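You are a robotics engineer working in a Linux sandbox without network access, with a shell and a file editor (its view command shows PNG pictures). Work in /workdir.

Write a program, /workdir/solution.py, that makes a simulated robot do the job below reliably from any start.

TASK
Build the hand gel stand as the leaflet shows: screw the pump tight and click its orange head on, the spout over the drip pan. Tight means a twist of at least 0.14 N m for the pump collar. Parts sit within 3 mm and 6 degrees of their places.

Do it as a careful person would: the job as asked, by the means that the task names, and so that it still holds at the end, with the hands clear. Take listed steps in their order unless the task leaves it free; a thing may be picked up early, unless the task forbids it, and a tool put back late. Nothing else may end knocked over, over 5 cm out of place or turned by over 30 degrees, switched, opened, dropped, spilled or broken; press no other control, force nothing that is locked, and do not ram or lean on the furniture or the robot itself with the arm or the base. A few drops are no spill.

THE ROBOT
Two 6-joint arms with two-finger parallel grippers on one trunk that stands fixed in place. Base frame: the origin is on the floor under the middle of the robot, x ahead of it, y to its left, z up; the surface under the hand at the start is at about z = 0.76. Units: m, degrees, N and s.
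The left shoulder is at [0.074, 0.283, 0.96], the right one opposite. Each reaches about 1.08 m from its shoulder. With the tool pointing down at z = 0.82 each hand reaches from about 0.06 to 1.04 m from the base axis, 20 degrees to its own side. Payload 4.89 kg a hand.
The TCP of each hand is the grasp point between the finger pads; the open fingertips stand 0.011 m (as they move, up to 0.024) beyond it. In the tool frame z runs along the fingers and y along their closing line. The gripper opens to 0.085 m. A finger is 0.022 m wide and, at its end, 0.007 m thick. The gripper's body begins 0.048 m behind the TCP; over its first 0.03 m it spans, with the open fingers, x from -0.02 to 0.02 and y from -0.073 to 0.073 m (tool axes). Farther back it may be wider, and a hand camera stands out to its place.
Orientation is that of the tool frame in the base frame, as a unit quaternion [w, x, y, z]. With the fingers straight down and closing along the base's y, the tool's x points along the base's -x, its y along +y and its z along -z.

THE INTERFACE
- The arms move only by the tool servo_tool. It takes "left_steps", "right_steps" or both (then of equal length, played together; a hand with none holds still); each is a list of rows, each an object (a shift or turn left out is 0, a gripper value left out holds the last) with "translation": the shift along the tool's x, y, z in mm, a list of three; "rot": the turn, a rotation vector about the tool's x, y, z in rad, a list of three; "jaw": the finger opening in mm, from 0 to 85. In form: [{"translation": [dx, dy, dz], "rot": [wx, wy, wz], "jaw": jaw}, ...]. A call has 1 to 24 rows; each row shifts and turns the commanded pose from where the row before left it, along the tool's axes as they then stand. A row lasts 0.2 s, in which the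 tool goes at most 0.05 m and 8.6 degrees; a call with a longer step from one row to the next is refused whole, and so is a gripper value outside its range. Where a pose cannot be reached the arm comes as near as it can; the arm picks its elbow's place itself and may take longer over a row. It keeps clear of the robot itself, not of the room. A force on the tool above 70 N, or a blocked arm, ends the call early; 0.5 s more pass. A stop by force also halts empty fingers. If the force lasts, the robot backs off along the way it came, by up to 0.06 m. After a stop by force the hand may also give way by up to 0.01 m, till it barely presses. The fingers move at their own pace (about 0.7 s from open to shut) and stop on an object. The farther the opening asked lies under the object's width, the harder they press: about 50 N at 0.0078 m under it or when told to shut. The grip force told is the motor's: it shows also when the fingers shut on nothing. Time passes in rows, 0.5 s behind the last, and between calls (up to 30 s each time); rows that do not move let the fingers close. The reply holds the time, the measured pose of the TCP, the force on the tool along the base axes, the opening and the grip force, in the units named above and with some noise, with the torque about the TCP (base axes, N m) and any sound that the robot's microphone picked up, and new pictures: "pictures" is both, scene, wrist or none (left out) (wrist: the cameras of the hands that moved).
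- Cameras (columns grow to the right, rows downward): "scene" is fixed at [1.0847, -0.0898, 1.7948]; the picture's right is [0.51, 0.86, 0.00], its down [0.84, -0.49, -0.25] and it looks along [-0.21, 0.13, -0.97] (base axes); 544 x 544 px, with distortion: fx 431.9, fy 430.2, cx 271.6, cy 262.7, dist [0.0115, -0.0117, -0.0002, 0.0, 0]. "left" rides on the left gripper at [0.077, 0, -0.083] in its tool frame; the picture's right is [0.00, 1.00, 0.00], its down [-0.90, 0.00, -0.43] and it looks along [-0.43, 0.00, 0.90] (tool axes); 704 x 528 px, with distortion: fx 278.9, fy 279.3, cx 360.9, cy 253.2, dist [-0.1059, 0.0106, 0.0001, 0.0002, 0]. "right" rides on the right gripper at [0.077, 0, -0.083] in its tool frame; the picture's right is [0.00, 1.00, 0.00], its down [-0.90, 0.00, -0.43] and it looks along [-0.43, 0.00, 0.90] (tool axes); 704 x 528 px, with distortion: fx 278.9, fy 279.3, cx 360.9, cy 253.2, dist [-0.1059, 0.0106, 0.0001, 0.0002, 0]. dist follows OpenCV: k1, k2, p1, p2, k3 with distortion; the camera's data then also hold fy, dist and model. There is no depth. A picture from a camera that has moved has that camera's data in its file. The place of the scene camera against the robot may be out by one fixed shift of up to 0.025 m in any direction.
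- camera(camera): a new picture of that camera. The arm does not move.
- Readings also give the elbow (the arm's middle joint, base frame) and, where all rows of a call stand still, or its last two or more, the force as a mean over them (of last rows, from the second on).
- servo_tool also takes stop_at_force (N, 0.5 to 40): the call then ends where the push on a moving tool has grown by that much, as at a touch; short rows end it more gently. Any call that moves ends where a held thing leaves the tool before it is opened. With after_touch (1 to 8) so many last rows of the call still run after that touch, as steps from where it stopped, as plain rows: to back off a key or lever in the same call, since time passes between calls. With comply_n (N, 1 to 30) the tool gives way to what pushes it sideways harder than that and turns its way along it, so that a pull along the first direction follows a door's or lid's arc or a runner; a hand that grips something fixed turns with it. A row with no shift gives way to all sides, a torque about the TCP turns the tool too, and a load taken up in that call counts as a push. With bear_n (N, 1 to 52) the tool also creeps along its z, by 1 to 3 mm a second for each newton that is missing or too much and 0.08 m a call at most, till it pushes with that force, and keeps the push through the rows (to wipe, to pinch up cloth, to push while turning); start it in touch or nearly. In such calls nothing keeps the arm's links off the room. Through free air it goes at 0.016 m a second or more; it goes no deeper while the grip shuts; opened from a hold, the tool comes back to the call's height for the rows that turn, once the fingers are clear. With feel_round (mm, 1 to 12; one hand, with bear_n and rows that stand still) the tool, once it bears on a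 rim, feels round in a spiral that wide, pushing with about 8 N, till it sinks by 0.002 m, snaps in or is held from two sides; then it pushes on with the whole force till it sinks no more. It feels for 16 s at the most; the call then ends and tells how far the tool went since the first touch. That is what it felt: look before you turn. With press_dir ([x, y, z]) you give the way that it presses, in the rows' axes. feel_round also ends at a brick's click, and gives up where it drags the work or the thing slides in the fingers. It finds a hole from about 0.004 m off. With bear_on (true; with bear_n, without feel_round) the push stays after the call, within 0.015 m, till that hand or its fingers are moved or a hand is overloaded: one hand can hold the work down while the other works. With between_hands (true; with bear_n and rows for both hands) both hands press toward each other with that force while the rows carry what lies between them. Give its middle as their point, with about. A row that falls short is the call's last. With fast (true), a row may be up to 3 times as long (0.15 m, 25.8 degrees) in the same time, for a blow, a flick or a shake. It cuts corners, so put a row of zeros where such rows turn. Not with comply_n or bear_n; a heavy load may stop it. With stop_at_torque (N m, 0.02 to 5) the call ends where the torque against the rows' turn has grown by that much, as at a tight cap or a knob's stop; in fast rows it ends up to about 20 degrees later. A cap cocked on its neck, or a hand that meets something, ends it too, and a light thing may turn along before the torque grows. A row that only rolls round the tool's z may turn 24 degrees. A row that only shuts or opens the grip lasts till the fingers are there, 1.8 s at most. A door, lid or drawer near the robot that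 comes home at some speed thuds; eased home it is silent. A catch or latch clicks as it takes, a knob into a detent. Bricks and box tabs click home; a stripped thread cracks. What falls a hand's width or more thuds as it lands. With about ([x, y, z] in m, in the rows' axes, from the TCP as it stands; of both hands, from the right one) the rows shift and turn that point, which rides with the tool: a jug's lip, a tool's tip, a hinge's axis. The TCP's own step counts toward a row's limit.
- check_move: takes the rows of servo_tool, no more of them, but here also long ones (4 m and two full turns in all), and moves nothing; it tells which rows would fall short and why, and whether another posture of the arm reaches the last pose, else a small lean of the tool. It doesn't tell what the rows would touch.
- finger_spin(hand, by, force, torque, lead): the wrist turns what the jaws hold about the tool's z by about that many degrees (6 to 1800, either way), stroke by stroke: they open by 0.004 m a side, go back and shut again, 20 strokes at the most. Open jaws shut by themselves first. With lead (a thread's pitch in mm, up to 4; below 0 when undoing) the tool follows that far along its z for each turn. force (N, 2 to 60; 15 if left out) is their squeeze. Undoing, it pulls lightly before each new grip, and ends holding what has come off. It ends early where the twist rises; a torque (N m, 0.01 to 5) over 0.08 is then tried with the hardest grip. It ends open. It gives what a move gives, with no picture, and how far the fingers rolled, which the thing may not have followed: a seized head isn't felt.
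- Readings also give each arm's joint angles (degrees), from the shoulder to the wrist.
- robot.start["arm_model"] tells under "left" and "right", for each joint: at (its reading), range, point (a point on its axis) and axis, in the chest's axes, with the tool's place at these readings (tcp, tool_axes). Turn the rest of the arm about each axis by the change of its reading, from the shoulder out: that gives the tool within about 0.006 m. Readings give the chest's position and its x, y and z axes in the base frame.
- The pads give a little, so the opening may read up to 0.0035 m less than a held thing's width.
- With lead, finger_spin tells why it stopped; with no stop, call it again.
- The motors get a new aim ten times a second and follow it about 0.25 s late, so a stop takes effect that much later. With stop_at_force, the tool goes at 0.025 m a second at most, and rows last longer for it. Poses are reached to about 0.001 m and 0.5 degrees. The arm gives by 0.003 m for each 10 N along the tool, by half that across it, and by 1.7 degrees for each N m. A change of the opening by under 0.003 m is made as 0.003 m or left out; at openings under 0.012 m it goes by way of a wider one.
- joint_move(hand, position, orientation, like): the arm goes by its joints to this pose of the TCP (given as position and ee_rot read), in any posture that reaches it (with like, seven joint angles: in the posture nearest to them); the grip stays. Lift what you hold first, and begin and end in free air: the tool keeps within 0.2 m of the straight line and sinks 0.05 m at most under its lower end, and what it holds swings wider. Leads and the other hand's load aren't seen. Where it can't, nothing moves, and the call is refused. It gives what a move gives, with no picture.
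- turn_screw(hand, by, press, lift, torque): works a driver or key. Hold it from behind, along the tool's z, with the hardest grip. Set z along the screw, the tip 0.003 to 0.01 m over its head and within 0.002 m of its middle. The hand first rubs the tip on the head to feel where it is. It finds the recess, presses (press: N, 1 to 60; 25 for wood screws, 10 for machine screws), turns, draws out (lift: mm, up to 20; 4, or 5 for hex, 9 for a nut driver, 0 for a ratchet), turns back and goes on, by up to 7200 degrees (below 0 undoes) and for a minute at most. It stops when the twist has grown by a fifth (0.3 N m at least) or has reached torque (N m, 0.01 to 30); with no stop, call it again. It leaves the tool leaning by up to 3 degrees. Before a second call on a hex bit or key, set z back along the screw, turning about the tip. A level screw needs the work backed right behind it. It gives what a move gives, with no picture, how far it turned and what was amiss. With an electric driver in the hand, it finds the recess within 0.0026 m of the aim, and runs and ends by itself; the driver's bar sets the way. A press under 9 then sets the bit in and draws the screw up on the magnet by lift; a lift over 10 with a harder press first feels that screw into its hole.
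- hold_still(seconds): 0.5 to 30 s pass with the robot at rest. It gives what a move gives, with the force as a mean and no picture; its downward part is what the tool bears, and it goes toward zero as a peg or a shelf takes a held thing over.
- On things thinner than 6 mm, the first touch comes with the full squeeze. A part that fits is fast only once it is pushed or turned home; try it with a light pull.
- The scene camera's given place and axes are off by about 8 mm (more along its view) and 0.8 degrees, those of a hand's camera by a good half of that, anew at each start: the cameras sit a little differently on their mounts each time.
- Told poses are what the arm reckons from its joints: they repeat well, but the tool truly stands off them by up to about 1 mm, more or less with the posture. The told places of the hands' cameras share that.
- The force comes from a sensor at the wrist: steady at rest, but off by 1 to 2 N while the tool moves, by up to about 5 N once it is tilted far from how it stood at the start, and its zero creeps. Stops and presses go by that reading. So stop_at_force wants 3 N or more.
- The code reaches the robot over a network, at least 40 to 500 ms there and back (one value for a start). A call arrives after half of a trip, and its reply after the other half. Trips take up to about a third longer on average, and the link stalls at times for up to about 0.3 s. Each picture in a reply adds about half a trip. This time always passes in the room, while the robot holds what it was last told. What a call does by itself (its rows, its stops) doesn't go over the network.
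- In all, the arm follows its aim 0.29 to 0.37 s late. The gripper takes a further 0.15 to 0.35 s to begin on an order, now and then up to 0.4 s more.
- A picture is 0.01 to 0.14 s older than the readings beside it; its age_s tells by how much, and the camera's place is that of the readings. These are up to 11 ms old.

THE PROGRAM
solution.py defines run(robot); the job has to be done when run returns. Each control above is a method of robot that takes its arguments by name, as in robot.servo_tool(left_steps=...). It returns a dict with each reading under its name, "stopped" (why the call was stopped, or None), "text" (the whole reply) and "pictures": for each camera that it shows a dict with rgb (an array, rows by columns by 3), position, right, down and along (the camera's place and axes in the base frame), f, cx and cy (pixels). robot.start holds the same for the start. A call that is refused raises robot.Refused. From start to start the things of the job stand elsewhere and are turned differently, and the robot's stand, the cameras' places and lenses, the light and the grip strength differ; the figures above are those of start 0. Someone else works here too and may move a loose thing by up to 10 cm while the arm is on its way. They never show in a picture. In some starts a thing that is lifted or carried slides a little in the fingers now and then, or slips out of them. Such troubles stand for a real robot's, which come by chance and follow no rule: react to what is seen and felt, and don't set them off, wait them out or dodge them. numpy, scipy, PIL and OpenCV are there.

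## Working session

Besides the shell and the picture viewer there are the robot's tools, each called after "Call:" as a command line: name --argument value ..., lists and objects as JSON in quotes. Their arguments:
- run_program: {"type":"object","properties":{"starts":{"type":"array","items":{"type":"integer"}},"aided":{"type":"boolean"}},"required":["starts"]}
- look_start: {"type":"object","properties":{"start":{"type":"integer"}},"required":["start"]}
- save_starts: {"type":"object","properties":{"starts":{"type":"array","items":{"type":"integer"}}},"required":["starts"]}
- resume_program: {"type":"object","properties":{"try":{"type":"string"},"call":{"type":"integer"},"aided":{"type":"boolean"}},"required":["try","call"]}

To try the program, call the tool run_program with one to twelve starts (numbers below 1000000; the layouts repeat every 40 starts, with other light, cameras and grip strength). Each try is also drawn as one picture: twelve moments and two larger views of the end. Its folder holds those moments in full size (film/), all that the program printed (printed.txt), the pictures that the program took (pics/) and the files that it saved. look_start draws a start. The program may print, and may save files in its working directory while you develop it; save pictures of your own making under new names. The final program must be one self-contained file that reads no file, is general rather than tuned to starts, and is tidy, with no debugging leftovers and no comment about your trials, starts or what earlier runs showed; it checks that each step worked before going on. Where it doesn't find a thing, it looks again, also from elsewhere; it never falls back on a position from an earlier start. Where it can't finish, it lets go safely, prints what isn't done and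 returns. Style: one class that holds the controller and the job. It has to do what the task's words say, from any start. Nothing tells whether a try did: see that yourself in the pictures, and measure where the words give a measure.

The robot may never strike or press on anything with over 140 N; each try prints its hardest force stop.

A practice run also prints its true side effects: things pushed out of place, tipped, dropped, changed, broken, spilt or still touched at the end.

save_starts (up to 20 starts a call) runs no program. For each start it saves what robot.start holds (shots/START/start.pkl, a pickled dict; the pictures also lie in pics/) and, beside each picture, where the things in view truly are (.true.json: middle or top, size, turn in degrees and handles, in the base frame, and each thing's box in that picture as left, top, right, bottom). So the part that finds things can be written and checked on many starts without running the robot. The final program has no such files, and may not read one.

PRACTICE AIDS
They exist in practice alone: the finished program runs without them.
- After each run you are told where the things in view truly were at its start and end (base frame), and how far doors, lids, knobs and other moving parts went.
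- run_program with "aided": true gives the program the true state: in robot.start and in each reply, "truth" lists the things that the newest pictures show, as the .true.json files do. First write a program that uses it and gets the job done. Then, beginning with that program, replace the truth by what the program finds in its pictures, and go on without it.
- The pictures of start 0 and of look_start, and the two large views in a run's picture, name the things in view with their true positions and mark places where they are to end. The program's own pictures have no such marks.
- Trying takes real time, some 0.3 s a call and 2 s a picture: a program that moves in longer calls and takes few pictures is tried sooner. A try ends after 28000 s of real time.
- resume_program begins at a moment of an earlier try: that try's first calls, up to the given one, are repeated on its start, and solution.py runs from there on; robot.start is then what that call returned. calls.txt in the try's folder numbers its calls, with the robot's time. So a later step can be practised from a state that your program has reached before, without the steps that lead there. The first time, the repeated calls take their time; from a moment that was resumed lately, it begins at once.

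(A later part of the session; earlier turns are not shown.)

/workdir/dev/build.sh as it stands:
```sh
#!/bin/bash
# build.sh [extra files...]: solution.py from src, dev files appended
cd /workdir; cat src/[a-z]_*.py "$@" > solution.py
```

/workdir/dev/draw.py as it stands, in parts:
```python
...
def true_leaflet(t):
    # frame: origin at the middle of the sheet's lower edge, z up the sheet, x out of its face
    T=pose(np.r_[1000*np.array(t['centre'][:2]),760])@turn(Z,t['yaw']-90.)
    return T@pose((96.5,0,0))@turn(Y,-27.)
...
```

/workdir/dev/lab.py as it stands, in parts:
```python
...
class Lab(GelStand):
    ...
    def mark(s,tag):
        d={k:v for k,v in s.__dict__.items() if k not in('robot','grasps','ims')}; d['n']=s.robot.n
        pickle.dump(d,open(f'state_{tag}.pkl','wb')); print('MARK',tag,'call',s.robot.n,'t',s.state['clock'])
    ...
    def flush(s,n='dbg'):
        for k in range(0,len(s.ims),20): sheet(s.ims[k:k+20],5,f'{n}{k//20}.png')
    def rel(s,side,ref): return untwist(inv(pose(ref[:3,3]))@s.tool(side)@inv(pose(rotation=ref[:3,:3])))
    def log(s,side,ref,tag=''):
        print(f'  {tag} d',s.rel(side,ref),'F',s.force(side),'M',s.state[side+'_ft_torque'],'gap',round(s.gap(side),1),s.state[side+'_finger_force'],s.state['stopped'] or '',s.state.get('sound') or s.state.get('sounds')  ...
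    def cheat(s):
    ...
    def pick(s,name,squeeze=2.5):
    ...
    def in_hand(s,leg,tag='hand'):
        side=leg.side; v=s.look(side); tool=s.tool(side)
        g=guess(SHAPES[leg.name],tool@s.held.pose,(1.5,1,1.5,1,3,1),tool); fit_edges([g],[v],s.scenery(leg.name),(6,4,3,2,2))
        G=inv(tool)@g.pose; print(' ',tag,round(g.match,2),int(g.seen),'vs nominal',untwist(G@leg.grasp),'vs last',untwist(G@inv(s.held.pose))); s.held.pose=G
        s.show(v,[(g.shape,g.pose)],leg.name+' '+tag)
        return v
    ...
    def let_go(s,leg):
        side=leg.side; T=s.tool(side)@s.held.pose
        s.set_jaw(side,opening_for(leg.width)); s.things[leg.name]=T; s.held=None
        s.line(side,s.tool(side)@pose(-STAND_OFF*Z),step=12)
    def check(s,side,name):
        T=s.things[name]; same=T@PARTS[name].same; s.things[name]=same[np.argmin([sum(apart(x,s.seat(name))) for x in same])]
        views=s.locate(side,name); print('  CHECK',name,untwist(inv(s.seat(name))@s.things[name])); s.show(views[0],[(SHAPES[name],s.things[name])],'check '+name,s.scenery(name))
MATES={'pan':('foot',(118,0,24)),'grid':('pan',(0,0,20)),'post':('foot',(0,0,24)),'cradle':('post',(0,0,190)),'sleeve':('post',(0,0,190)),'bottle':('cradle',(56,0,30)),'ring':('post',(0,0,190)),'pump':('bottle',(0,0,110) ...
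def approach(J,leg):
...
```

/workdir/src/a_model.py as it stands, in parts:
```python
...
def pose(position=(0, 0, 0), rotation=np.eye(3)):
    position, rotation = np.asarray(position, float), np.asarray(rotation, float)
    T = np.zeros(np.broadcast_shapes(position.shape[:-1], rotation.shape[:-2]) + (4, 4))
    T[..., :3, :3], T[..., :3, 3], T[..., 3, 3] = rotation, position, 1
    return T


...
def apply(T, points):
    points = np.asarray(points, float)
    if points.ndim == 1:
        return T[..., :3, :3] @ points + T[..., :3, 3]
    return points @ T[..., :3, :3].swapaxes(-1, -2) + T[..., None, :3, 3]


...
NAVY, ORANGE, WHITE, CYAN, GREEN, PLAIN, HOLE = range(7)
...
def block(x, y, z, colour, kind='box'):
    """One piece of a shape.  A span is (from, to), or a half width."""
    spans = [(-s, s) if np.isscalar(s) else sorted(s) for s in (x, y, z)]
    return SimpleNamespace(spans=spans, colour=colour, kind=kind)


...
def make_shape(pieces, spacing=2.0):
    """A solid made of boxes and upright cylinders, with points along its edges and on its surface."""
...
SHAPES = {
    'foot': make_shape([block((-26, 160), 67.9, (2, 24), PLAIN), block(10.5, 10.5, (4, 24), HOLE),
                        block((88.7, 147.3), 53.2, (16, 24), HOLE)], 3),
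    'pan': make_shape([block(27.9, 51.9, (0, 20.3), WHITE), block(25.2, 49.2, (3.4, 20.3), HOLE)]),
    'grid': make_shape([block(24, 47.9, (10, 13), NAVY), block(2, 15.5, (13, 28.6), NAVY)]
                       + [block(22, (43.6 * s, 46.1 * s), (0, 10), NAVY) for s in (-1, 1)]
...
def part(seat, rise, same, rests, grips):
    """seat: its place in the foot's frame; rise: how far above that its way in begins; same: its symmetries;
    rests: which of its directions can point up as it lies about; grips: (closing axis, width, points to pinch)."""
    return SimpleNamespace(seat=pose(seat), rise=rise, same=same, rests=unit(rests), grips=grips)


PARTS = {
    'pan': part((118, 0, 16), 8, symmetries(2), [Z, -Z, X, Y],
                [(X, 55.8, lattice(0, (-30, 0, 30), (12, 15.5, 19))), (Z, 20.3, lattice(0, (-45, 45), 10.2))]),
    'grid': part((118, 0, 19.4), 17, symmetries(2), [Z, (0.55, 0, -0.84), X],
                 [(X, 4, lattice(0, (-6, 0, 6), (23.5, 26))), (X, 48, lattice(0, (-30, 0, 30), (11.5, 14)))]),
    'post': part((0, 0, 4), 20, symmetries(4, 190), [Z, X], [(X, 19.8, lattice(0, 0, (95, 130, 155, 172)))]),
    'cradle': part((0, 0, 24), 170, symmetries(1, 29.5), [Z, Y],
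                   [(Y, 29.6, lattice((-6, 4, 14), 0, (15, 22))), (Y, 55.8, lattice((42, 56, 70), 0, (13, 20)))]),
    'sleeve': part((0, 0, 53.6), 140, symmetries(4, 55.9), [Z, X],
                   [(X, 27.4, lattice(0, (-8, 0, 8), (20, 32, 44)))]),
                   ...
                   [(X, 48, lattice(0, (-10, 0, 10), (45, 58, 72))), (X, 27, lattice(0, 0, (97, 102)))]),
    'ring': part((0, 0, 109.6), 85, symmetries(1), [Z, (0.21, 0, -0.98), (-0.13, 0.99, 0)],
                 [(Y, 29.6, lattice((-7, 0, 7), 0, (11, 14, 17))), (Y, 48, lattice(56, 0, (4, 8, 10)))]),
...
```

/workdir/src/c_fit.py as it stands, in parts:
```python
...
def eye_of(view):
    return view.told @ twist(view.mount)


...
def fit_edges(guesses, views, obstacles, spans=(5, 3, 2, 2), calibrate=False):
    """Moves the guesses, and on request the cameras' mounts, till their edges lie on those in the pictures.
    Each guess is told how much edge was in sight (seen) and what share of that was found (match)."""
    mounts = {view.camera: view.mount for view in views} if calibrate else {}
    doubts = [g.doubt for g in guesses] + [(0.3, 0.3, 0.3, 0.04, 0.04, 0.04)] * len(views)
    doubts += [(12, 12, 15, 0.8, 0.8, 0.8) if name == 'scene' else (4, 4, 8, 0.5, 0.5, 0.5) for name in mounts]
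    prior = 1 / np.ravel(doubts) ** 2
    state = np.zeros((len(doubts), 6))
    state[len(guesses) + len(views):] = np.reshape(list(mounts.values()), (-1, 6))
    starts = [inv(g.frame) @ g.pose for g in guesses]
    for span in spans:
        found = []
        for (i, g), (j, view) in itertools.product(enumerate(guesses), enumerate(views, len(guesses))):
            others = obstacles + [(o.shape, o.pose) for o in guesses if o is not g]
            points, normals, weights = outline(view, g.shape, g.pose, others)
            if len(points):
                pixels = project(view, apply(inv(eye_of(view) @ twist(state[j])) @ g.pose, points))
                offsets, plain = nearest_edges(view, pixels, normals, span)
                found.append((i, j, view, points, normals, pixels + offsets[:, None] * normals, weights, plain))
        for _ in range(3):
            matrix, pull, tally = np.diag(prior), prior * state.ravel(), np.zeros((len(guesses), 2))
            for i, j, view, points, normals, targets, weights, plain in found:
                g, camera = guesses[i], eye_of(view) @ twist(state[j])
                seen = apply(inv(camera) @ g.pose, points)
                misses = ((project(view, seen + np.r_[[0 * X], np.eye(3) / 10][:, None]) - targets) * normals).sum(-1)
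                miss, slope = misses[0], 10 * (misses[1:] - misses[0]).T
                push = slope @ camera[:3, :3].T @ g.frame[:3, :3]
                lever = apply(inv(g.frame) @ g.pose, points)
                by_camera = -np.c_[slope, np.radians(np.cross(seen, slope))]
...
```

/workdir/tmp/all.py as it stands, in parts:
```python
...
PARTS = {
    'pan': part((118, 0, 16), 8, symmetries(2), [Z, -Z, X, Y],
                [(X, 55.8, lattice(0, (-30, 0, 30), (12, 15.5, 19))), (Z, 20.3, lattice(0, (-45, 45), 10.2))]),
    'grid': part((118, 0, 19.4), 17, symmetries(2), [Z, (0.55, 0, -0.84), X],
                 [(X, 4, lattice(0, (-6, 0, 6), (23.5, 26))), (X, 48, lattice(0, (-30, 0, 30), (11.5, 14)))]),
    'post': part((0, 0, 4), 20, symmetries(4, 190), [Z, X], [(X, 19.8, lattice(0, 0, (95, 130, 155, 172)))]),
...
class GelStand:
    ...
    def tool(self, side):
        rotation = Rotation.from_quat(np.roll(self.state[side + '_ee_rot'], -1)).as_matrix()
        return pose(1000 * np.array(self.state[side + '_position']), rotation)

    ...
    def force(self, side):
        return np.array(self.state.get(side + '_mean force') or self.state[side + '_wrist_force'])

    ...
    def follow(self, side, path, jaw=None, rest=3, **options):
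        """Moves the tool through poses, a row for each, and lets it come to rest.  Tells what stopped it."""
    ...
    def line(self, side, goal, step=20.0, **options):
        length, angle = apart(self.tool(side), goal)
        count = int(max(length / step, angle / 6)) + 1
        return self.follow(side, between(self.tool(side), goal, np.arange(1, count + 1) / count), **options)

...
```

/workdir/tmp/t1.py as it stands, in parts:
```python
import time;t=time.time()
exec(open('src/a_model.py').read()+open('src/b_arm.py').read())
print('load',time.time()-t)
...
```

```bash
cd /workdir; head -32 runs/009_start16/printed.txt | cut -c1-250; tail -12 runs/009_start16/calls.txt | cut -c1-200
```

```text
{'scene': array([0., 0., 0., 0., 0., 0.]), 'left': array([ 0.75,  0.44, -1.35,  0.05,  0.01, -0.34]), 'right': array([-4.88, -0.58, -5.9 ,  0.08, -0.08,  0.34])} [(np.float64(0.7742419600637402), np.float64(7645.201613106114)), (np.float64(0.89016402
MARK cal call 30 t 70.6
locate pan 0.9 1292 [-0.3 -0.4  0.5] tilt 0.23 z 771.37
leg pan right True 55.8 [  0.     0.    31.21 127.28 127.28  -0.  ]
  near d [-0.37 -0.35 12.04 -0.08 -0.24  0.03] F [0.   0.38 0.1 ] M [-0.04, -0.02, 0.02] gap 72.5 0.1  
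  at d [ 0.43  0.35 -0.26  0.37  0.14  0.1 ] F [0.28 0.38 0.2 ] M [-0.04, 0.02, 0.0] gap 72.5 0.1  
  settled d [-0.17 -0.25  0.04 -0.08 -0.24  0.1 ] F [0.   0.41 0.27] M [-0.03, 0.02, 0.01] gap 72.5 0.0  
  shut d [-0.17 -0.25  0.14  0.37  0.14  0.1 ] F [-0.25  0.44  0.17] M [-0.09, -0.04, 0.0] gap 55.9 17.8  
  lifted d [-0.67  0.75 45.14  0.37  0.14  0.1 ] F [-0.22  0.12 -0.61] M [0.01, -0.05, -0.01] gap 55.9 17.1  
  hand 0.84 677 vs nominal [ 0.03  0.46  0.17 -0.04  0.3   0.03] vs last [ 0.23  0.69  0.13  0.18  0.43 -0.07]
  mate foot 0.78 1202 moved [-0.06  0.31  0.03 -0.    0.01  0.05] vs seat 
  again 0.85 675 vs nominal [ 0.38  0.39 -0.12  0.14  0.37 -0.04] vs last [ 0.35 -0.07 -0.29  0.18  0.07 -0.07]
  above d [-0.12  0.13  4.04  0.21  0.25  0.08] F [ 0.08  0.35 -0.1 ] M [-0.01, -0.01, 0.0] gap 55.9 18.2  
MARK above_pan call 54 t 110.4
  enter d [-0.52  0.14  4.94  0.21  0.25  0.08] F [ 0.06  0.15 -0.37] M [0.0, 0.05, 0.01] gap 55.9 17.4  
clock: 113.9
left_position: [0.4012, 0.5595, 1.2009]
left_ee_rot: [0.0, 0.001, 1.0, 0.002]
left_wrist_force: [0.3, -0.4, 0.5]
left_mean force: [0.33, -0.57, 0.54]
left_ft_torque: [0.05, 0.04, 0.01]
left_finger_gap: 0.0852
left_finger_force: 0.0
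left_joint angles: [-43.5, -19.3, 0.0, 97.3, 78.1, 90.1, -43.6]
left_elbow: [-0.0369, 0.3181, 1.361]
right_position: [0.6417, -0.0201, 0.8228]
right_ee_rot: [0.001, -0.707, 0.707, 0.006]
right_wrist_force: [0.3, 0.1, -0.4]
right_mean force: [0.06, 0.15, -0.37]
right_ft_torque: [0.0, 0.05, 0.01]
right_finger_gap: 0.0559
right_finger_force: 17.4
55 113.9 s servo_tool
56 115.6 s servo_tool
57 117.4 s servo_tool
58 118.7 s servo_tool
59 120.2 s servo_tool
60 121.7 s servo_tool
61 123.4 s servo_tool
62 125.7 s servo_tool
63 127.4 s servo_tool
64 127.5 s camera
65 131.4 s servo_tool
66 131.5 s camera
```

View /workdir/runs/009_start16/dbg0.png

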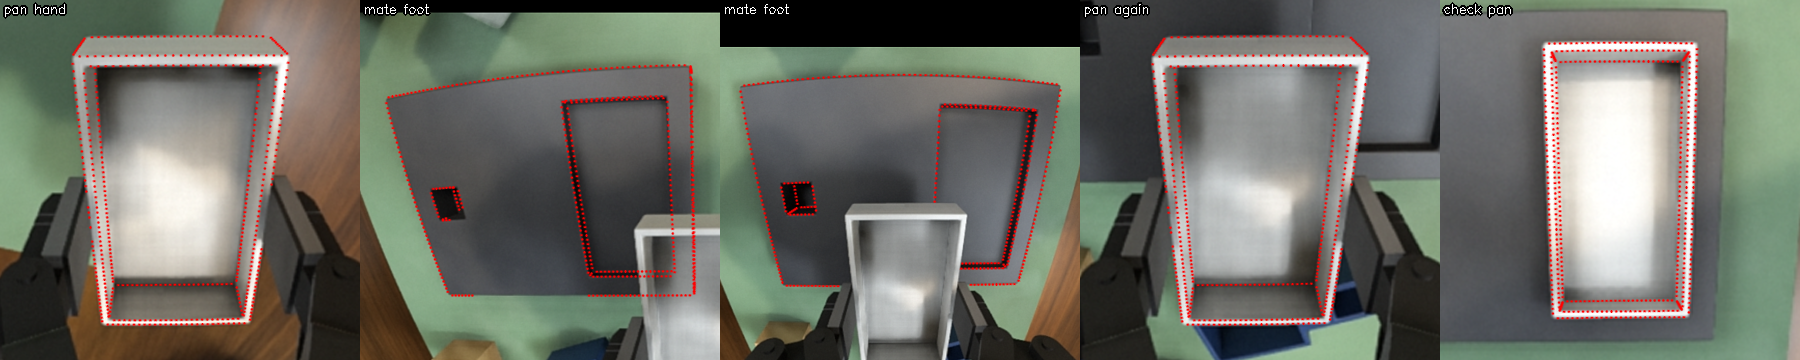

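```bash
cd /workdir; python - <<'EOF'
s=open('src/a_model.py').read()
s=s.replace("""    'pan': make_shape([block(27.9, 51.9, (0, 20.3), WHITE), block(25.2, 49.2, (3.4, 20.3), HOLE)]),
""","""    'pan': make_shape([block(27.9, 51.9, (0, 3.4), WHITE)]
                      + [block((25.2 * s, 27.9 * s), 51.9, (3.4, 20.3), WHITE) for s in (-1, 1)]
                      + [block(25.2, (49.2 * s, 51.9 * s), (3.4, 20.3), WHITE) for s in (-1, 1)]),
""")
s=s.replace("part((118, 0, 16), 8,","part((118, 0, 17.7), 7,").replace("part((118, 0, 19.4), 17,","part((118, 0, 21), 17,").replace("(23.5, 26))","(22.5, 25))").replace("53.2, (16, 24), HOLE","53.2, (17, 24), HOLE")
open('src/a_model.py','w').write(s)
EOF
echo /workdir/runs/009_start16/state_done_pan.pkl > dev/resume.txt
cat > dev/x1.py <<'EOF'
def run(robot):
    J=Lab(robot)
    try:
        for name in ('grid','post'):
            leg=J.pick(name); side=leg.side; at,rise=approach(J,leg); J.mark('above_'+name)
            J.line(side,at(rise-3),step=0.7,stop_at_force=3); J.log(side,at(0),'enter')
            if not J.state['stopped']:
                J.line(side,at(4),step=2,stop_at_force=5); J.log(side,at(0),'slide')
                J.line(side,at(-4),step=0.7,stop_at_force=5); J.log(side,at(0),'home')
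            J.follow(side,[]); J.log(side,at(0),'rest')
            J.mark('in_'+name)
            if name=='post':
                for k in range(5): J.follow(side,[pose(-1.5*Z)@J.tool(side)]); J.log(side,at(0),'push')
                print(J.state['text'][-200:])
                for k in range(7): J.follow(side,[pose(1.5*Z)@J.tool(side)]); J.log(side,at(0),'pull')
                J.line(side,at(-4),step=0.7,stop_at_force=5); J.log(side,at(0),'home')
                for d in (X,X,X,-X,-X,-X,-X,-X,-X,X,X,X): J.follow(side,[pose(1.0*d)@J.tool(side)]); J.log(side,at(0),'side')
            J.let_go(leg); J.check(side,name); J.mark('done_'+name)
    finally: J.flush()
EOF
sed -i "s/s.state\['stopped'\] or ''/(s.state['stopped'] or '')[:60]/" dev/lab.py
dev/build.sh dev/draw.py dev/lab.py dev/x1.py
```

```text
(no output)
```

Call:
resume_program --try "009_start16" --call 66 --aided true

```text
start 16: the program ran to its end; ended at 301 s after 91 calls; force stops 0; side effects: none; picture: runs/010_start16/film.png
truly, at the start (base frame, m): drip pan middle [0.563, 0.221, 0.781], turned -76.0 degrees; drip grid middle [0.774, 0.229, 0.785], turned -19.0 degrees; square post middle [0.805, 0.13, 0.866], turned -90.0 degrees; bottle cradle middle [0.674, 0.129, 0.786], turned 108.0 degrees; spacer sleeve middle [0.795, 0.337, 0.788], turned 3.0 degrees; empty refill bottle middle [0.714, -0.152, 0.826], turned 134.0 degrees; neck ring middle [0.597, -0.284, 0.781], turned 145.0 degrees; hand gel sign middle [0.844, -0.285, 0.816], turned 18.0 degrees; pump collar middle [0.889, -0.133, 0.777], turned -96.0 degrees; pump head middle [0.507, -0.171, 0.769], turned -83.0 degrees; wet wipe pack middle [0.602, 0.509, 0.836], turned -7.0 degrees; gel stand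 foot middle [0.693, -0.02, 0.783], turned -90.0 degrees; green parts board middle [0.71, -0.02, 0.808], turned -90.0 degrees; wet wipe pack middle [0.708, 0.462, 0.785], turned -4.0 degrees; wet wipe pack middle [0.692, 0.565, 0.876], turned -87.0 degrees; wet wipe pack middle [0.434, 0.488, 0.785], turned -40.0 degrees
truly, at the end (base frame, m): drip pan middle [0.643, -0.02, 0.798], turned -90.0 degrees; drip grid middle [0.642, -0.02, 0.806], turned -90.0 degrees; square post middle [0.76, -0.02, 0.871], turned -90.0 degrees; bottle cradle middle [0.674, 0.129, 0.786], turned 108.0 degrees; spacer sleeve middle [0.795, 0.337, 0.788], turned 3.0 degrees; empty refill bottle middle [0.714, -0.152, 0.826], turned 134.0 degrees; neck ring middle [0.597, -0.284, 0.781], turned 145.0 degrees; hand gel sign middle [0.844, -0.285, 0.816], turned 18.0 degrees; pump collar middle [0.889, -0.133, 0.777], turned -96.0 degrees; pump head middle [0.507, -0.171, 0.769], turned -83.0 degrees; gel stand foot middle [0.693, -0.02, 0.783], turned -90.0 degrees; green parts board middle [0.71, -0.02, 0.808], turned -90.0 degrees; gel stand leaflet middle [1.047, -0.162, 0.893], turned -90.0 degrees; wet wipe pack middle [0.708, 0.462, 0.785], turned -4.0 degrees
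 joints allow a turn about the tool's z of: [190.0, -150.0]
chest position: [-0.0002, -0.0, 0.9601]
chest axes: [[1.0, 0.0, 0.0003], [0.0, 1.0, 0.0], [-0.0003, 0.0, 1.0]]
  pull d [-0.07  0.37  1.14 -0.2  -0.14 -0.36] F [-0.48 -0.02 12.04] M [0.12, 0.09, 0.01] gap 19.9 16.7  
  pull d [-0.07  0.37  1.14 -0.2  -0.14 -0.36] F [-0.2  -0.23  8.65] M [0.11, 0.01, 0.0] gap 19.9 17.0  
  pull d [ 0.03  0.27  1.14 -0.2  -0.14 -0.36] F [ 0.07 -0.32  6.68] M [0.09, 0.03, 0.0] gap 19.9 17.2  
  pull d [ 0.03  0.27  1.14 -0.2  -0.02 -0.36] F [ 0.33 -0.54  3.41] M [0.1, -0.05, 0.01] gap 19.9 17.8  
  pull d [ 0.83 -0.13  1.44  0.03  0.21 -0.36] F [ 0.46 -0.73  1.08] M [-0.01, -0.19, 0.01] gap 19.9 17.5  
  pull d [ 0.33  0.17  2.84  0.14  0.21 -0.36] F [ 0.44 -0.85 -0.19] M [0.0, -0.06, 0.02] gap 19.9 17.4  
  pull d [ 0.43  0.37  4.24  0.14  0.21 -0.36] F [ 0.33 -0.96 -0.38] M [0.01, -0.02, 0.02] gap 19.9 17.1  
  home d [ 0.43  0.37  1.44  0.14  0.21 -0.36] F [ 0.33 -0.96 -0.38] M [-0.06, -0.12, 0.0] gap 19.9 17.3 stopped in row 9 (left hand): the force on the tool changed  
  side d [ 0.53  0.37  1.44  0.14  0.21 -0.36] F [-0.04 -0.58  0.67] M [0.0, -0.09, 0.02] gap 19.9 17.6  
  side d [ 1.73  0.47  1.34  0.03  0.21 -0.25] F [-1.45 -0.46  0.8 ] M [0.01, 0.15, 0.02] gap 19.9 16.8  
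  side d [ 2.83  0.67  1.34  0.03  0.21 -0.25] F [-1.81 -0.6   0.64] M [0.0, 0.18, 0.01] gap 19.9 17.3  
  side d [ 2.23  0.67  1.34  0.03  0.09 -0.25] F [-1.13 -0.51  0.54] M [-0.02, 0.03, 0.01] gap 19.9 17.4  
  side d [ 0.93  0.47  1.44  0.14 -0.36 -0.25] F [ 0.47 -0.68 -0.31] M [0.01, -0.07, 0.02] gap 19.9 17.4  
  side d [ 0.43  0.27  1.44  0.03 -0.14 -0.25] F [ 1.14 -0.6  -0.06] M [0.09, -0.15, 0.02] gap 19.9 17.0  
  side d [-0.47  0.07  1.24  0.03 -0.14 -0.25] F [ 1.37 -0.94 -0.19] M [0.11, -0.17, 0.02] gap 19.9 17.7  
  side d [-1.37  0.07  1.34  0.14 -0.14 -0.25] F [ 1.5  -0.92 -0.07] M [0.15, -0.19, 0.01] gap 19.9 16.9  
  side d [-2.47  0.07  1.54  0.14 -0.14 -0.25] F [ 1.89 -0.56 -0.25] M [0.09, -0.11, 0.01] gap 19.9 17.3  
  side d [-2.17  0.07  1.44  0.14 -0.02 -0.25] F [ 1.52 -0.55 -0.19] M [0.14, -0.05, 0.02] gap 19.9 17.6  
  side d [-1.47  0.67  1.34 -0.09  0.21 -0.25] F [ 0.51 -1.28 -0.01] M [-0.03, 0.04, 0.01] gap 19.9 17.4  
  side d [-0.17  0.77  1.34 -0.09  0.44 -0.24] F [-0.66 -1.06  0.58] M [0.03, 0.14, 0.02] gap 19.9 16.9  
locate post 0.79 608 [ 0.4 -0.3 -0.9] tilt 0.08 z 775.09
  CHECK post [-1.17 -0.32  0.36  0.06 -0.01  1.16]
MARK done_post call 157 t 300.5
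```

```bash
cd /workdir; head -40 runs/010_start16/printed.txt | cut -c1-200
```

```text
locate grid 0.79 2296 [-0.3  0.1  0.5] tilt 0.38 z 771.18
leg grid left True 4 [  0.     0.    41.92 127.28 127.28  -0.  ]
  near d [-0.17  0.79 12.01 -0.04 -0.26 -0.03] F [ 0.24 -0.47  0.27] M [0.06, -0.02, 0.01] gap 19.9 0.0  
  at d [ 0.23  0.29  0.11 -0.04  0.44  0.56] F [-0.02 -0.39  0.34] M [0.04, 0.04, 0.01] gap 19.9 0.0  
  settled d [ 0.13  0.29  0.21 -0.04 -0.26 -0.03] F [-0.15 -1.05  0.56] M [0.17, -0.02, 0.01] gap 19.9 0.1  
  shut d [ 0.03  0.09 -0.89 -0.04 -0.26 -0.03] F [-0.08 -0.78  0.67] M [0.12, -0.03, 0.0] gap 4.8 34.6  
  lifted d [-0.27 -0.11 45.01 -0.04 -0.26 -0.03] F [-0.21 -0.89 -0.15] M [0.13, -0.02, -0.01] gap 4.8 34.0  
  hand 0.75 674 vs nominal [-0.1   0.25 -0.73  0.51  0.06  0.09] vs last [-0.13  0.56 -0.94  0.46 -0.2   0.11]
  mate pan 0.8 1128 moved [ 0.48 -0.11  0.04 -0.32 -0.82  0.07] vs seat [-0.02 -0.65 -0.13 -0.04 -0.56  0.06]
  again 0.73 671 vs nominal [-0.82  0.14 -0.97  0.6   0.33  0.28] vs last [-0.72 -0.11 -0.24  0.09  0.27  0.2 ]
  above d [-0.13 -0.51  4.33 -0.1  -0.06  0.03] F [-0.44 -0.1  -0.44] M [0.01, -0.08, 0.01] gap 4.8 34.4  
MARK above_grid call 90 t 178.7
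  enter d [ 0.65  0.49 13.33 -0.1  -0.06  0.03] F [-0.01 -1.08  0.52] M [0.14, 0.0, 0.0] gap 4.8 34.3  
  slide d [-0.25 -0.21  3.63  0.22  0.27  0.02] F [ 0.21 -0.36  0.23] M [0.09, 0.06, 0.0] gap 4.8 34.6  
  home d [ 0.05 -0.51  0.83  0.23 -0.06  0.03] F [ 0.21 -0.36  0.23] M [0.09, -0.1, 0.01] gap 4.8 34.4 stopped in row 10 (left hand): the force on the tool changed 
  rest d [ 0.05 -0.51  0.83  0.23 -0.06  0.03] F [-0.44 -0.68  0.35] M [0.07, -0.05, 0.0] gap 4.8 34.0  
MARK in_grid call 94 t 188.4
locate grid 0.75 2032 [-0.6  0.1  0.6] tilt 0.04 z 792.28
  CHECK grid [ 0.43 -0.75  0.52  0.02  0.05  0.24]
MARK done_grid call 100 t 200.4
locate post 0.86 516 [-0.3  0.2 -1.1] tilt 0.28 z 769.88
leg post left True 19.8 [  0.     0.   188.79 127.28 127.28  -0.  ]
  near d [-0.02 -0.07 12.26  0.01 -0.18  0.3 ] F [ 0.18 -0.57 -0.18] M [0.1, 0.0, 0.0] gap 36.0 0.0  
  at d [ 0.08 -0.07 -0.14  0.01 -0.18 -0.28] F [ 0.   -0.52  0.23] M [0.12, 0.02, 0.0] gap 36.0 0.0  
  settled d [ 0.08 -0.07 -0.14  0.01 -0.18 -0.28] F [ 0.   -0.52  0.23] M [0.12, 0.02, 0.0] gap 36.0 0.0  
  shut d [ 0.08 -0.07 -0.04  0.01 -0.18 -0.28] F [-0.02 -0.59  0.28] M [0.09, -0.02, 0.01] gap 19.9 17.5  
  lifted d [ 0.18 -0.17 44.86  0.01 -0.18 -0.28] F [-0.26 -0.56 -0.37] M [0.07, -0.04, 0.0] gap 19.9 17.2  
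  hand 0.84 143 vs nominal [ 1.1   0.06 -1.04  0.12 -0.11  0.02] vs last [ 1.02 -0.   -0.9   0.11 -0.29  0.29]
  mate foot 0.79 586 moved [ 0.59  0.02  0.01 -0.01  0.   -0.05] vs seat 
  again 0.75 142 vs nominal [ 0.99 -0.13 -1.25  0.1  -0.23  0.11] vs last [-0.11 -0.2  -0.21 -0.02 -0.12  0.09]
  above d [ 0.22 -0.43  4.44  0.14 -0.14  0.1 ] F [-0.13 -0.21 -0.45] M [0.01, -0.04, 0.01] gap 19.9 17.6  
MARK above_post call 122 t 238.4
  enter d [-0.07 -0.43 16.64 -0.09  0.09  0.1 ] F [0.41 0.19 0.16] M [0.26, -0.08, 0.02] gap 19.9 17.7  
  slide d [ 0.13 -0.03  4.44 -0.2   0.09  0.1 ] F [ 0.22 -0.58 -0.41] M [0.12, 0.01, 0.01] gap 19.9 17.6  
  home d [-0.27  0.07  1.24 -0.09 -0.02 -0.36] F [ 0.22 -0.58 -0.41] M [0.09, 0.0, 0.01] gap 19.9 16.8 stopped in row 10 (left hand): the force on the tool changed 
  rest d [-0.27 -0.03  1.24 -0.09 -0.02 -0.36] F [ 0.32 -0.44  0.73] M [0.05, 0.06, -0.01] gap 19.9 17.3  
MARK in_post call 126 t 248.5
  push d [-0.27  0.07  1.24 -0.09 -0.02 -0.36] F [ 0.28 -0.38  3.02] M [0.07, 0.03, 0.01] gap 19.9 16.7  
  push d [-0.27  0.17  1.24 -0.09 -0.02 -0.36] F [ 0.19 -0.21  6.58] M [0.12, 0.11, 0.01] gap 19.9 17.2  
  push d [-0.17  0.17  1.24 -0.2  -0.02 -0.36] F [ 0.13 -0.1   8.54] M [0.13, 0.1, 0.02] gap 19.9 17.4  
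```

View /workdir/runs/010_start16/dbg0.png

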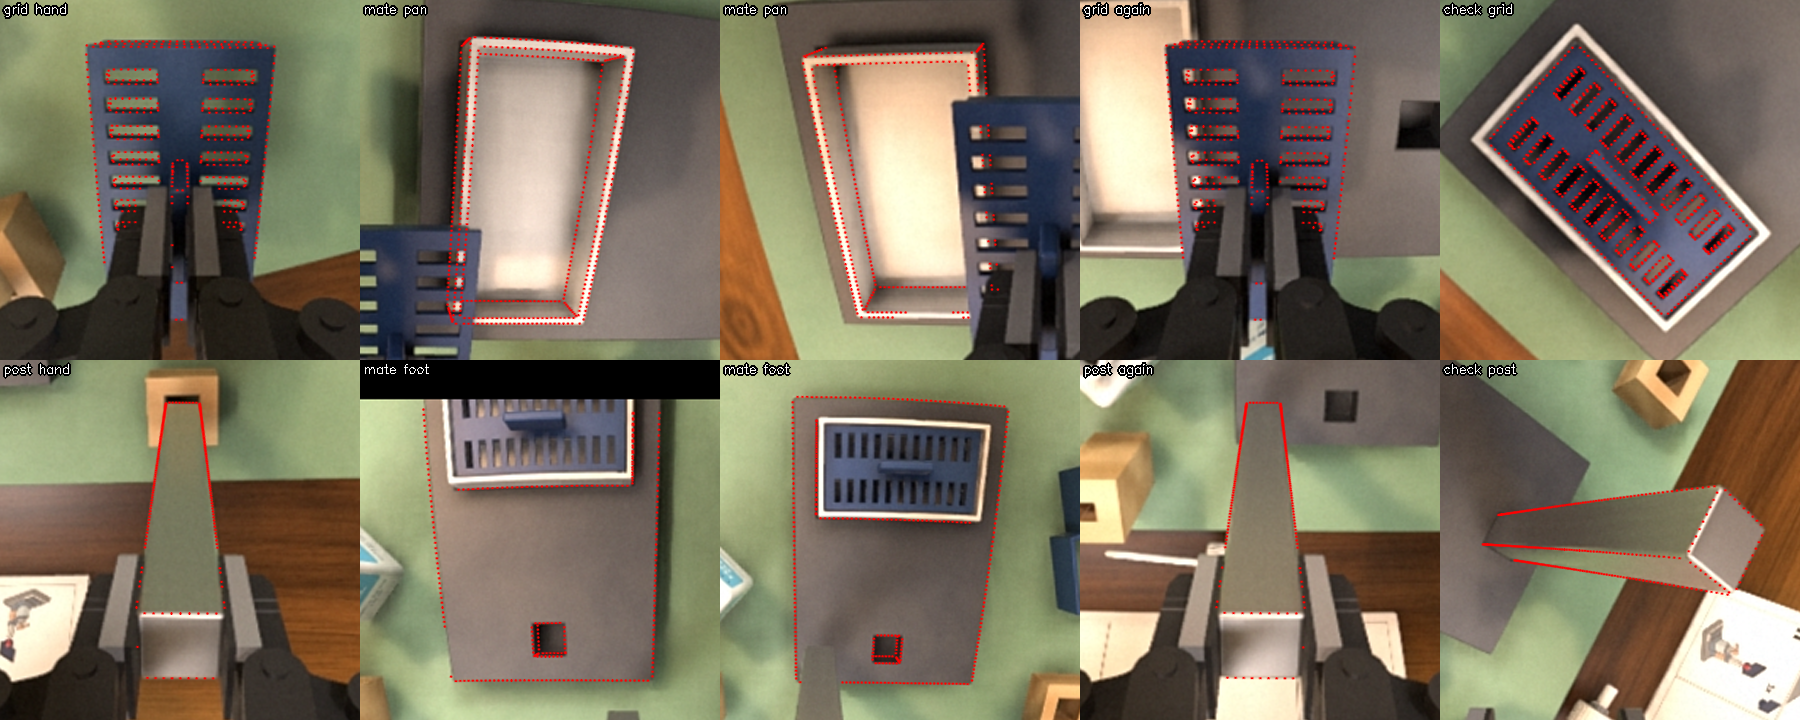

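```bash
cd /workdir; python - <<'EOF'
s=open('src/c_fit.py').read()
s=s.replace("""    prior = 1 / np.ravel(doubts) ** 2
""","""    spread = np.diag(np.ravel(doubts) ** 2)
    for j, view in enumerate(views, len(guesses)):  # blurred, bevelled edges leave a small thing's distance in doubt
        first = guesses[0].shape
        way = apply(inv(eye_of(view)) @ guesses[0].pose, first.middle) * 0.4 / np.median(first.high - first.low)
        spread[6 * j:6 * j + 3, 6 * j:6 * j + 3] += np.outer(way, way)
    prior = inv(spread)
""")
s=s.replace("matrix, pull, tally = np.diag(prior), prior * state.ravel(),","matrix, pull, tally = prior.copy(), prior @ state.ravel(),")
open('src/c_fit.py','w').write(s)
s=open('src/a_model.py').read()
s=s.replace("part((118, 0, 21), 17,","part((118, 0, 21.5), 17,").replace("'post': part((0, 0, 4), 20,","'post': part((0, 0, 5), 19,").replace("block(10.5, 10.5, (4, 24), HOLE)","block(10.5, 10.5, (5, 24), HOLE)").replace("part((0, 0, 24), 170,","part((0, 0, 24), 171,").replace("53.6), 140","53.8), 141").replace("109.6), 85","109.8), 85")
open('src/a_model.py','w').write(s)
EOF
sed -i 's/(1.5,1,1.5,1,3,1),tool)/(.5,.5,.5,1,3,1),tool)/' dev/lab.py
echo /workdir/runs/010_start16/state_done_post.pkl > dev/resume.txt
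cat > dev/x1.py <<'EOF'
def run(robot):
    J=Lab(robot)
    try:
        J.things['leaflet']=true_leaflet(dict(centre=[1.047,-.162,.893],yaw=-90))
        for name in ('cradle','sleeve','bottle','ring'):
            leg=J.pick(name); side=leg.side; at,rise=approach(J,leg); J.mark('above_'+name)
            J.line(side,at(rise-5),step=0.7,stop_at_force=3); J.log(side,at(0),'enter')
            if J.state['stopped']: break
            for h in np.linspace(rise-5,4,int(rise/30)+2)[1:]:
                J.line(side,at(h),step=2,stop_at_force=5); J.log(side,at(0),'slide')
                if J.state['stopped']: return
            J.line(side,at(-4),step=0.7,stop_at_force=5); J.log(side,at(0),'home')
            J.in_hand(leg,'seated')
            J.let_go(leg); J.check(side,name); J.mark('done_'+name)
    finally: J.flush()
EOF
dev/build.sh dev/draw.py dev/lab.py dev/x1.py
```

```text
(no output)
```

Call:
resume_program --try "010_start16" --call 157 --aided true

```text
start 16: the program ran to its end; ended at 450 s after 68 calls; force stops 0; side effects: gs sleeve is still touched; picture: runs/011_start16/film.png
truly, at the start (base frame, m): drip pan middle [0.563, 0.221, 0.781], turned -76.0 degrees; drip grid middle [0.774, 0.229, 0.785], turned -19.0 degrees; square post middle [0.805, 0.13, 0.866], turned -90.0 degrees; bottle cradle middle [0.674, 0.129, 0.786], turned 108.0 degrees; spacer sleeve middle [0.795, 0.337, 0.788], turned 3.0 degrees; empty refill bottle middle [0.714, -0.152, 0.826], turned 134.0 degrees; neck ring middle [0.597, -0.284, 0.781], turned 145.0 degrees; hand gel sign middle [0.844, -0.285, 0.816], turned 18.0 degrees; pump collar middle [0.889, -0.133, 0.777], turned -96.0 degrees; pump head middle [0.507, -0.171, 0.769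], turned -83.0 degrees; wet wipe pack middle [0.602, 0.509, 0.836], turned -7.0 degrees; gel stand foot middle [0.693, -0.02, 0.783], turned -90.0 degrees; green parts board middle [0.71, -0.02, 0.808], turned -90.0 degrees; wet wipe pack middle [0.708, 0.462, 0.785], turned -4.0 degrees; wet wipe pack middle [0.692, 0.565, 0.876], turned -87.0 degrees; wet wipe pack middle [0.434, 0.488, 0.785], turned -40.0 degrees
truly, at the end (base frame, m): drip pan middle [0.643, -0.02, 0.798], turned -90.0 degrees; drip grid middle [0.642, -0.02, 0.806], turned -90.0 degrees; square post middle [0.761, -0.02, 0.871], turned -91.0 degrees; bottle cradle middle [0.726, -0.02, 0.81], turned -91.0 degrees; spacer sleeve middle [0.761, -0.02, 0.97], turned -92.0 degrees; empty refill bottle middle [0.714, -0.152, 0.826], turned 134.0 degrees; neck ring middle [0.597, -0.284, 0.781], turned 145.0 degrees; hand gel sign middle [0.844, -0.285, 0.816], turned 18.0 degrees; pump collar middle [0.889, -0.133, 0.777], turned -96.0 degrees; pump head middle [0.507, -0.171, 0.769], turned -83.0 degrees; gel stand foot middle [0.693, -0.02, 0.783], turned -90.0 degrees; green parts board middle [0.71, -0.02, 0.808], turned -90.0 degrees; gel stand leaflet middle [1.047, -0.162, 0.893], turned -90.0 degrees
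slide d [ -0.33  -0.03 138.62  -0.09  -0.32  -0.32] F [ 0.   -1.88  2.47] M [0.28, 0.22, 0.15] gap 55.9 17.7  
  slide d [  0.37  -0.13 111.72  -0.12  -0.32   0.26] F [ 0.37 -2.37  2.41] M [0.3, 0.21, 0.17] gap 55.9 17.0  
  slide d [-0.03  0.17 85.62  0.24  0.15  0.24] F [ 0.54 -2.52  1.91] M [0.31, 0.21, 0.16] gap 55.9 17.3  
  slide d [-0.43 -0.23 57.92  0.25  0.12 -0.24] F [ 0.11 -2.25  1.86] M [0.31, 0.09, 0.19] gap 55.9 17.1  
  slide d [-0.23 -0.03 31.12 -0.44  0.13 -0.3 ] F [ 0.18 -1.8   2.44] M [0.29, 0.21, 0.17] gap 55.9 18.0  
  slide d [ 0.47 -0.33  4.02 -0.01 -0.1   0.29] F [-2.28 -1.77  2.61] M [0.25, 0.24, 0.17] gap 55.9 17.5  
  home d [ 0.27 -0.23  1.22  0.02 -0.21  0.18] F [-2.28 -1.77  2.61] M [0.3, 0.16, 0.16] gap 55.9 17.3 stopped in row 8 (left hand): the force on the tool changed  
  seated 0.73 340 vs nominal [ 0.42 -0.01 -0.06 -0.34  0.03  0.04] vs last [ 0.11 -0.03  0.01 -0.17  0.29 -0.  ]
locate cradle 0.83 1106 [-0.7  0.3  0.2] tilt 0.36 z 795.5
  CHECK cradle [-0.59 -0.57  0.77 -0.37  0.04 -0.9 ]
MARK done_cradle call 200 t 400.6
locate sleeve 0.89 484 [-0.6 -0.3  0.4] tilt 0.05 z 760.43
leg sleeve left True 27.4 [  0.   -16.17   5.85 -23.51 -23.51 -87.75]
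  near d [ 0.36 -5.82 10.83 -0.04 -0.15  0.05] F [-0.79 -0.13 -0.14] M [-0.02, -0.12, -0.01] gap 43.7 0.0  
  at d [-0.34 -0.12 -0.17 -0.04 -0.15  0.05] F [-0.03 -0.84 -0.54] M [0.12, -0.02, 0.05] gap 43.7 0.0  
  settled d [-0.34 -0.12 -0.17 -0.04 -0.15  0.05] F [-0.03 -0.84 -0.54] M [0.12, -0.02, 0.05] gap 43.7 0.0  
  shut d [-0.24 -0.12 -0.17  0.29  0.19  0.05] F [-0.24 -0.54 -0.5 ] M [0.1, -0.02, 0.03] gap 27.6 17.3  
  lifted d [-0.04  0.08 44.53  0.29  0.19  0.05] F [-0.4  -0.44 -0.5 ] M [0.04, -0.11, -0.02] gap 27.6 17.7  
  hand 0.82 153 vs nominal [-0.65  0.01 -0.39 -0.01  0.23  0.13] vs last [-0.47  0.35 -0.29  0.1   0.27  0.01]
  mate post 0.76 453 moved [ 0.    0.01  0.16 -0.02 -0.07 -0.68] vs seat [-1.27 -0.53 -0.4   0.07  0.03 -1.97]
  again 0.85 154 vs nominal [-0.73  0.15 -0.4   0.08  0.8   0.01] vs last [-0.07  0.14 -0.02  0.09  0.57 -0.12]
  above d [-0.17 -0.3   3.65  0.06 -0.04  0.13] F [ 0.51 -1.85  2.21] M [0.22, 0.2, 0.13] gap 27.6 17.0  
MARK above_sleeve call 223 t 442.7
  enter d [ -0.29   0.02 136.55   0.06  -0.04   0.13] F [ 0.09 -1.63  2.27] M [0.2, 0.15, 0.12] gap 27.6 17.5  
  slide d [  0.01  -0.08 118.05  -0.18  -0.18  -0.3 ] F [ 0.09 -1.63  2.27] M [0.2, 0.25, 0.14] gap 27.6 17.8 stopped in row 12 (left hand): the force on the tool changed
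```

```bash
cd /workdir; head -14 runs/011_start16/printed.txt | cut -c1-200
```

```text
locate cradle 0.85 1235 [-0.6 -0.2 -0.1] tilt 0.27 z 771.15
leg cradle left True 55.8 [  48.1     0.     30.57 -173.87   -0.     46.59]
  near d [ 5.65  2.78 10.63  0.19 -0.35 -0.4 ] F [ 0.45  0.1  -0.77] M [-0.02, 0.13, 0.0] gap 72.5 0.0  
  at d [ 0.35 -0.72  0.23 -0.17 -0.13  0.18] F [ 0.24  0.27 -0.72] M [-0.07, 0.09, 0.05] gap 72.5 0.1  
  settled d [-0.25 -0.12  0.03 -0.19 -0.05 -0.31] F [ 0.51 -0.1  -0.44] M [0.0, 0.15, -0.02] gap 72.5 0.0  
  shut d [-0.25 -0.22  0.13  0.24 -0.46 -0.29] F [ 0.45  0.15 -0.66] M [-0.11, 0.13, 0.05] gap 55.9 17.6  
  lifted d [ 0.05 -0.82 45.43  0.14  0.15 -0.28] F [ 0.05  0.19 -1.09] M [-0.06, 0.09, 0.02] gap 55.9 17.5  
  hand 0.83 436 vs nominal [ 0.18 -0.1  -0.1  -0.06 -0.56 -0.17] vs last [-0.07 -0.06  0.01 -0.07 -0.58  0.2 ]
  mate post 0.84 475 moved [-0.11 -0.22  0.08  0.04  0.11 -2.45] vs seat [-1.27 -0.54 -0.56  0.1   0.1  -1.29]
  again 0.77 434 vs nominal [ 0.3   0.02 -0.06 -0.17 -0.26  0.04] vs last [ 0.12  0.12  0.04 -0.12  0.3   0.22]
  above d [ 0.4  -0.05  3.72  0.28 -0.1  -0.35] F [ 0.23 -1.92  2.06] M [0.27, 0.17, 0.15] gap 55.9 17.9  
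MARK above_cradle call 184 t 349.6
  enter d [ -1.23   0.17 165.82  -0.09   0.27   0.15] F [-0.03 -2.23  2.02] M [0.29, 0.13, 0.15] gap 55.9 17.6  
  slide d [ -0.33  -0.03 138.62  -0.09  -0.32  -0.32] F [ 0.   -1.88  2.47] M [0.28, 0.22, 0.15] gap 55.9 17.7  
```

View /workdir/runs/011_start16/dbg0.png

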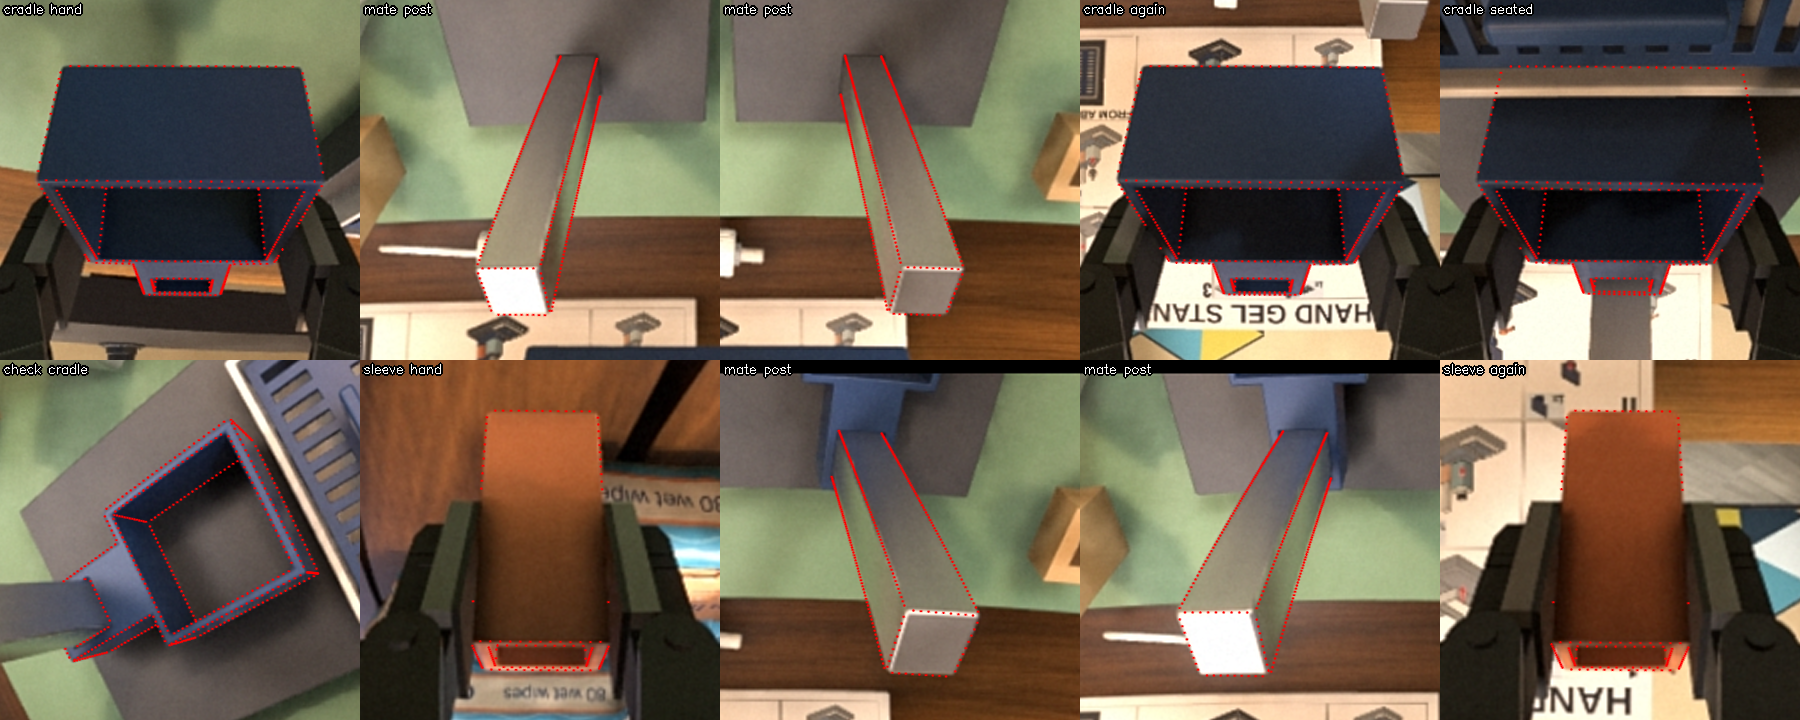

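```bash
cd /workdir; echo /workdir/runs/011_start16/state_above_sleeve.pkl > dev/resume.txt
cat >> dev/lab.py <<'EOF'
def aimed(J):
    leg=J.leg; name=leg.name; mate=MATES[name][0]; twin=inv(J.seat(name))@leg.goal
    seat=J.seat(name) if mate=='foot' else J.things[mate]@inv(PARTS[mate].seat)@PARTS[name].seat
    tool=seat@twin@inv(J.held.pose)
    return (lambda h:pose(h*seat[:3,2])@tool),PARTS[name].rise
EOF
cat > dev/x1.py <<'EOF'
def run(robot):
    J=Lab(robot)
    try:
        leg=J.leg; side=leg.side; at,rise=aimed(J)
        J.line(side,at(rise-5),step=0.7,stop_at_force=3); J.log(side,at(0),'enter')
        for h in range(126,90,-3):
            J.line(side,at(h),step=2); J.log(side,at(0),f'slide{h}')
            if J.force(side)[2]>20: break
        for k in range(4):
            J.line(side,at(4),step=3,stop_at_force=8); J.log(side,at(0),'slide')
            J.follow(side,[]); J.log(side,at(0),'rest')
            if J.rel(side,at(0))[2]<6: break
        J.line(side,at(-4),step=0.7,stop_at_force=5); J.log(side,at(0),'home')
        J.in_hand(leg,'seated')
        J.let_go(leg); J.check(side,'sleeve'); J.mark('done_sleeve')
    finally: J.flush()
EOF
dev/build.sh dev/draw.py dev/lab.py dev/x1.py
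```

```text
(no output)
```

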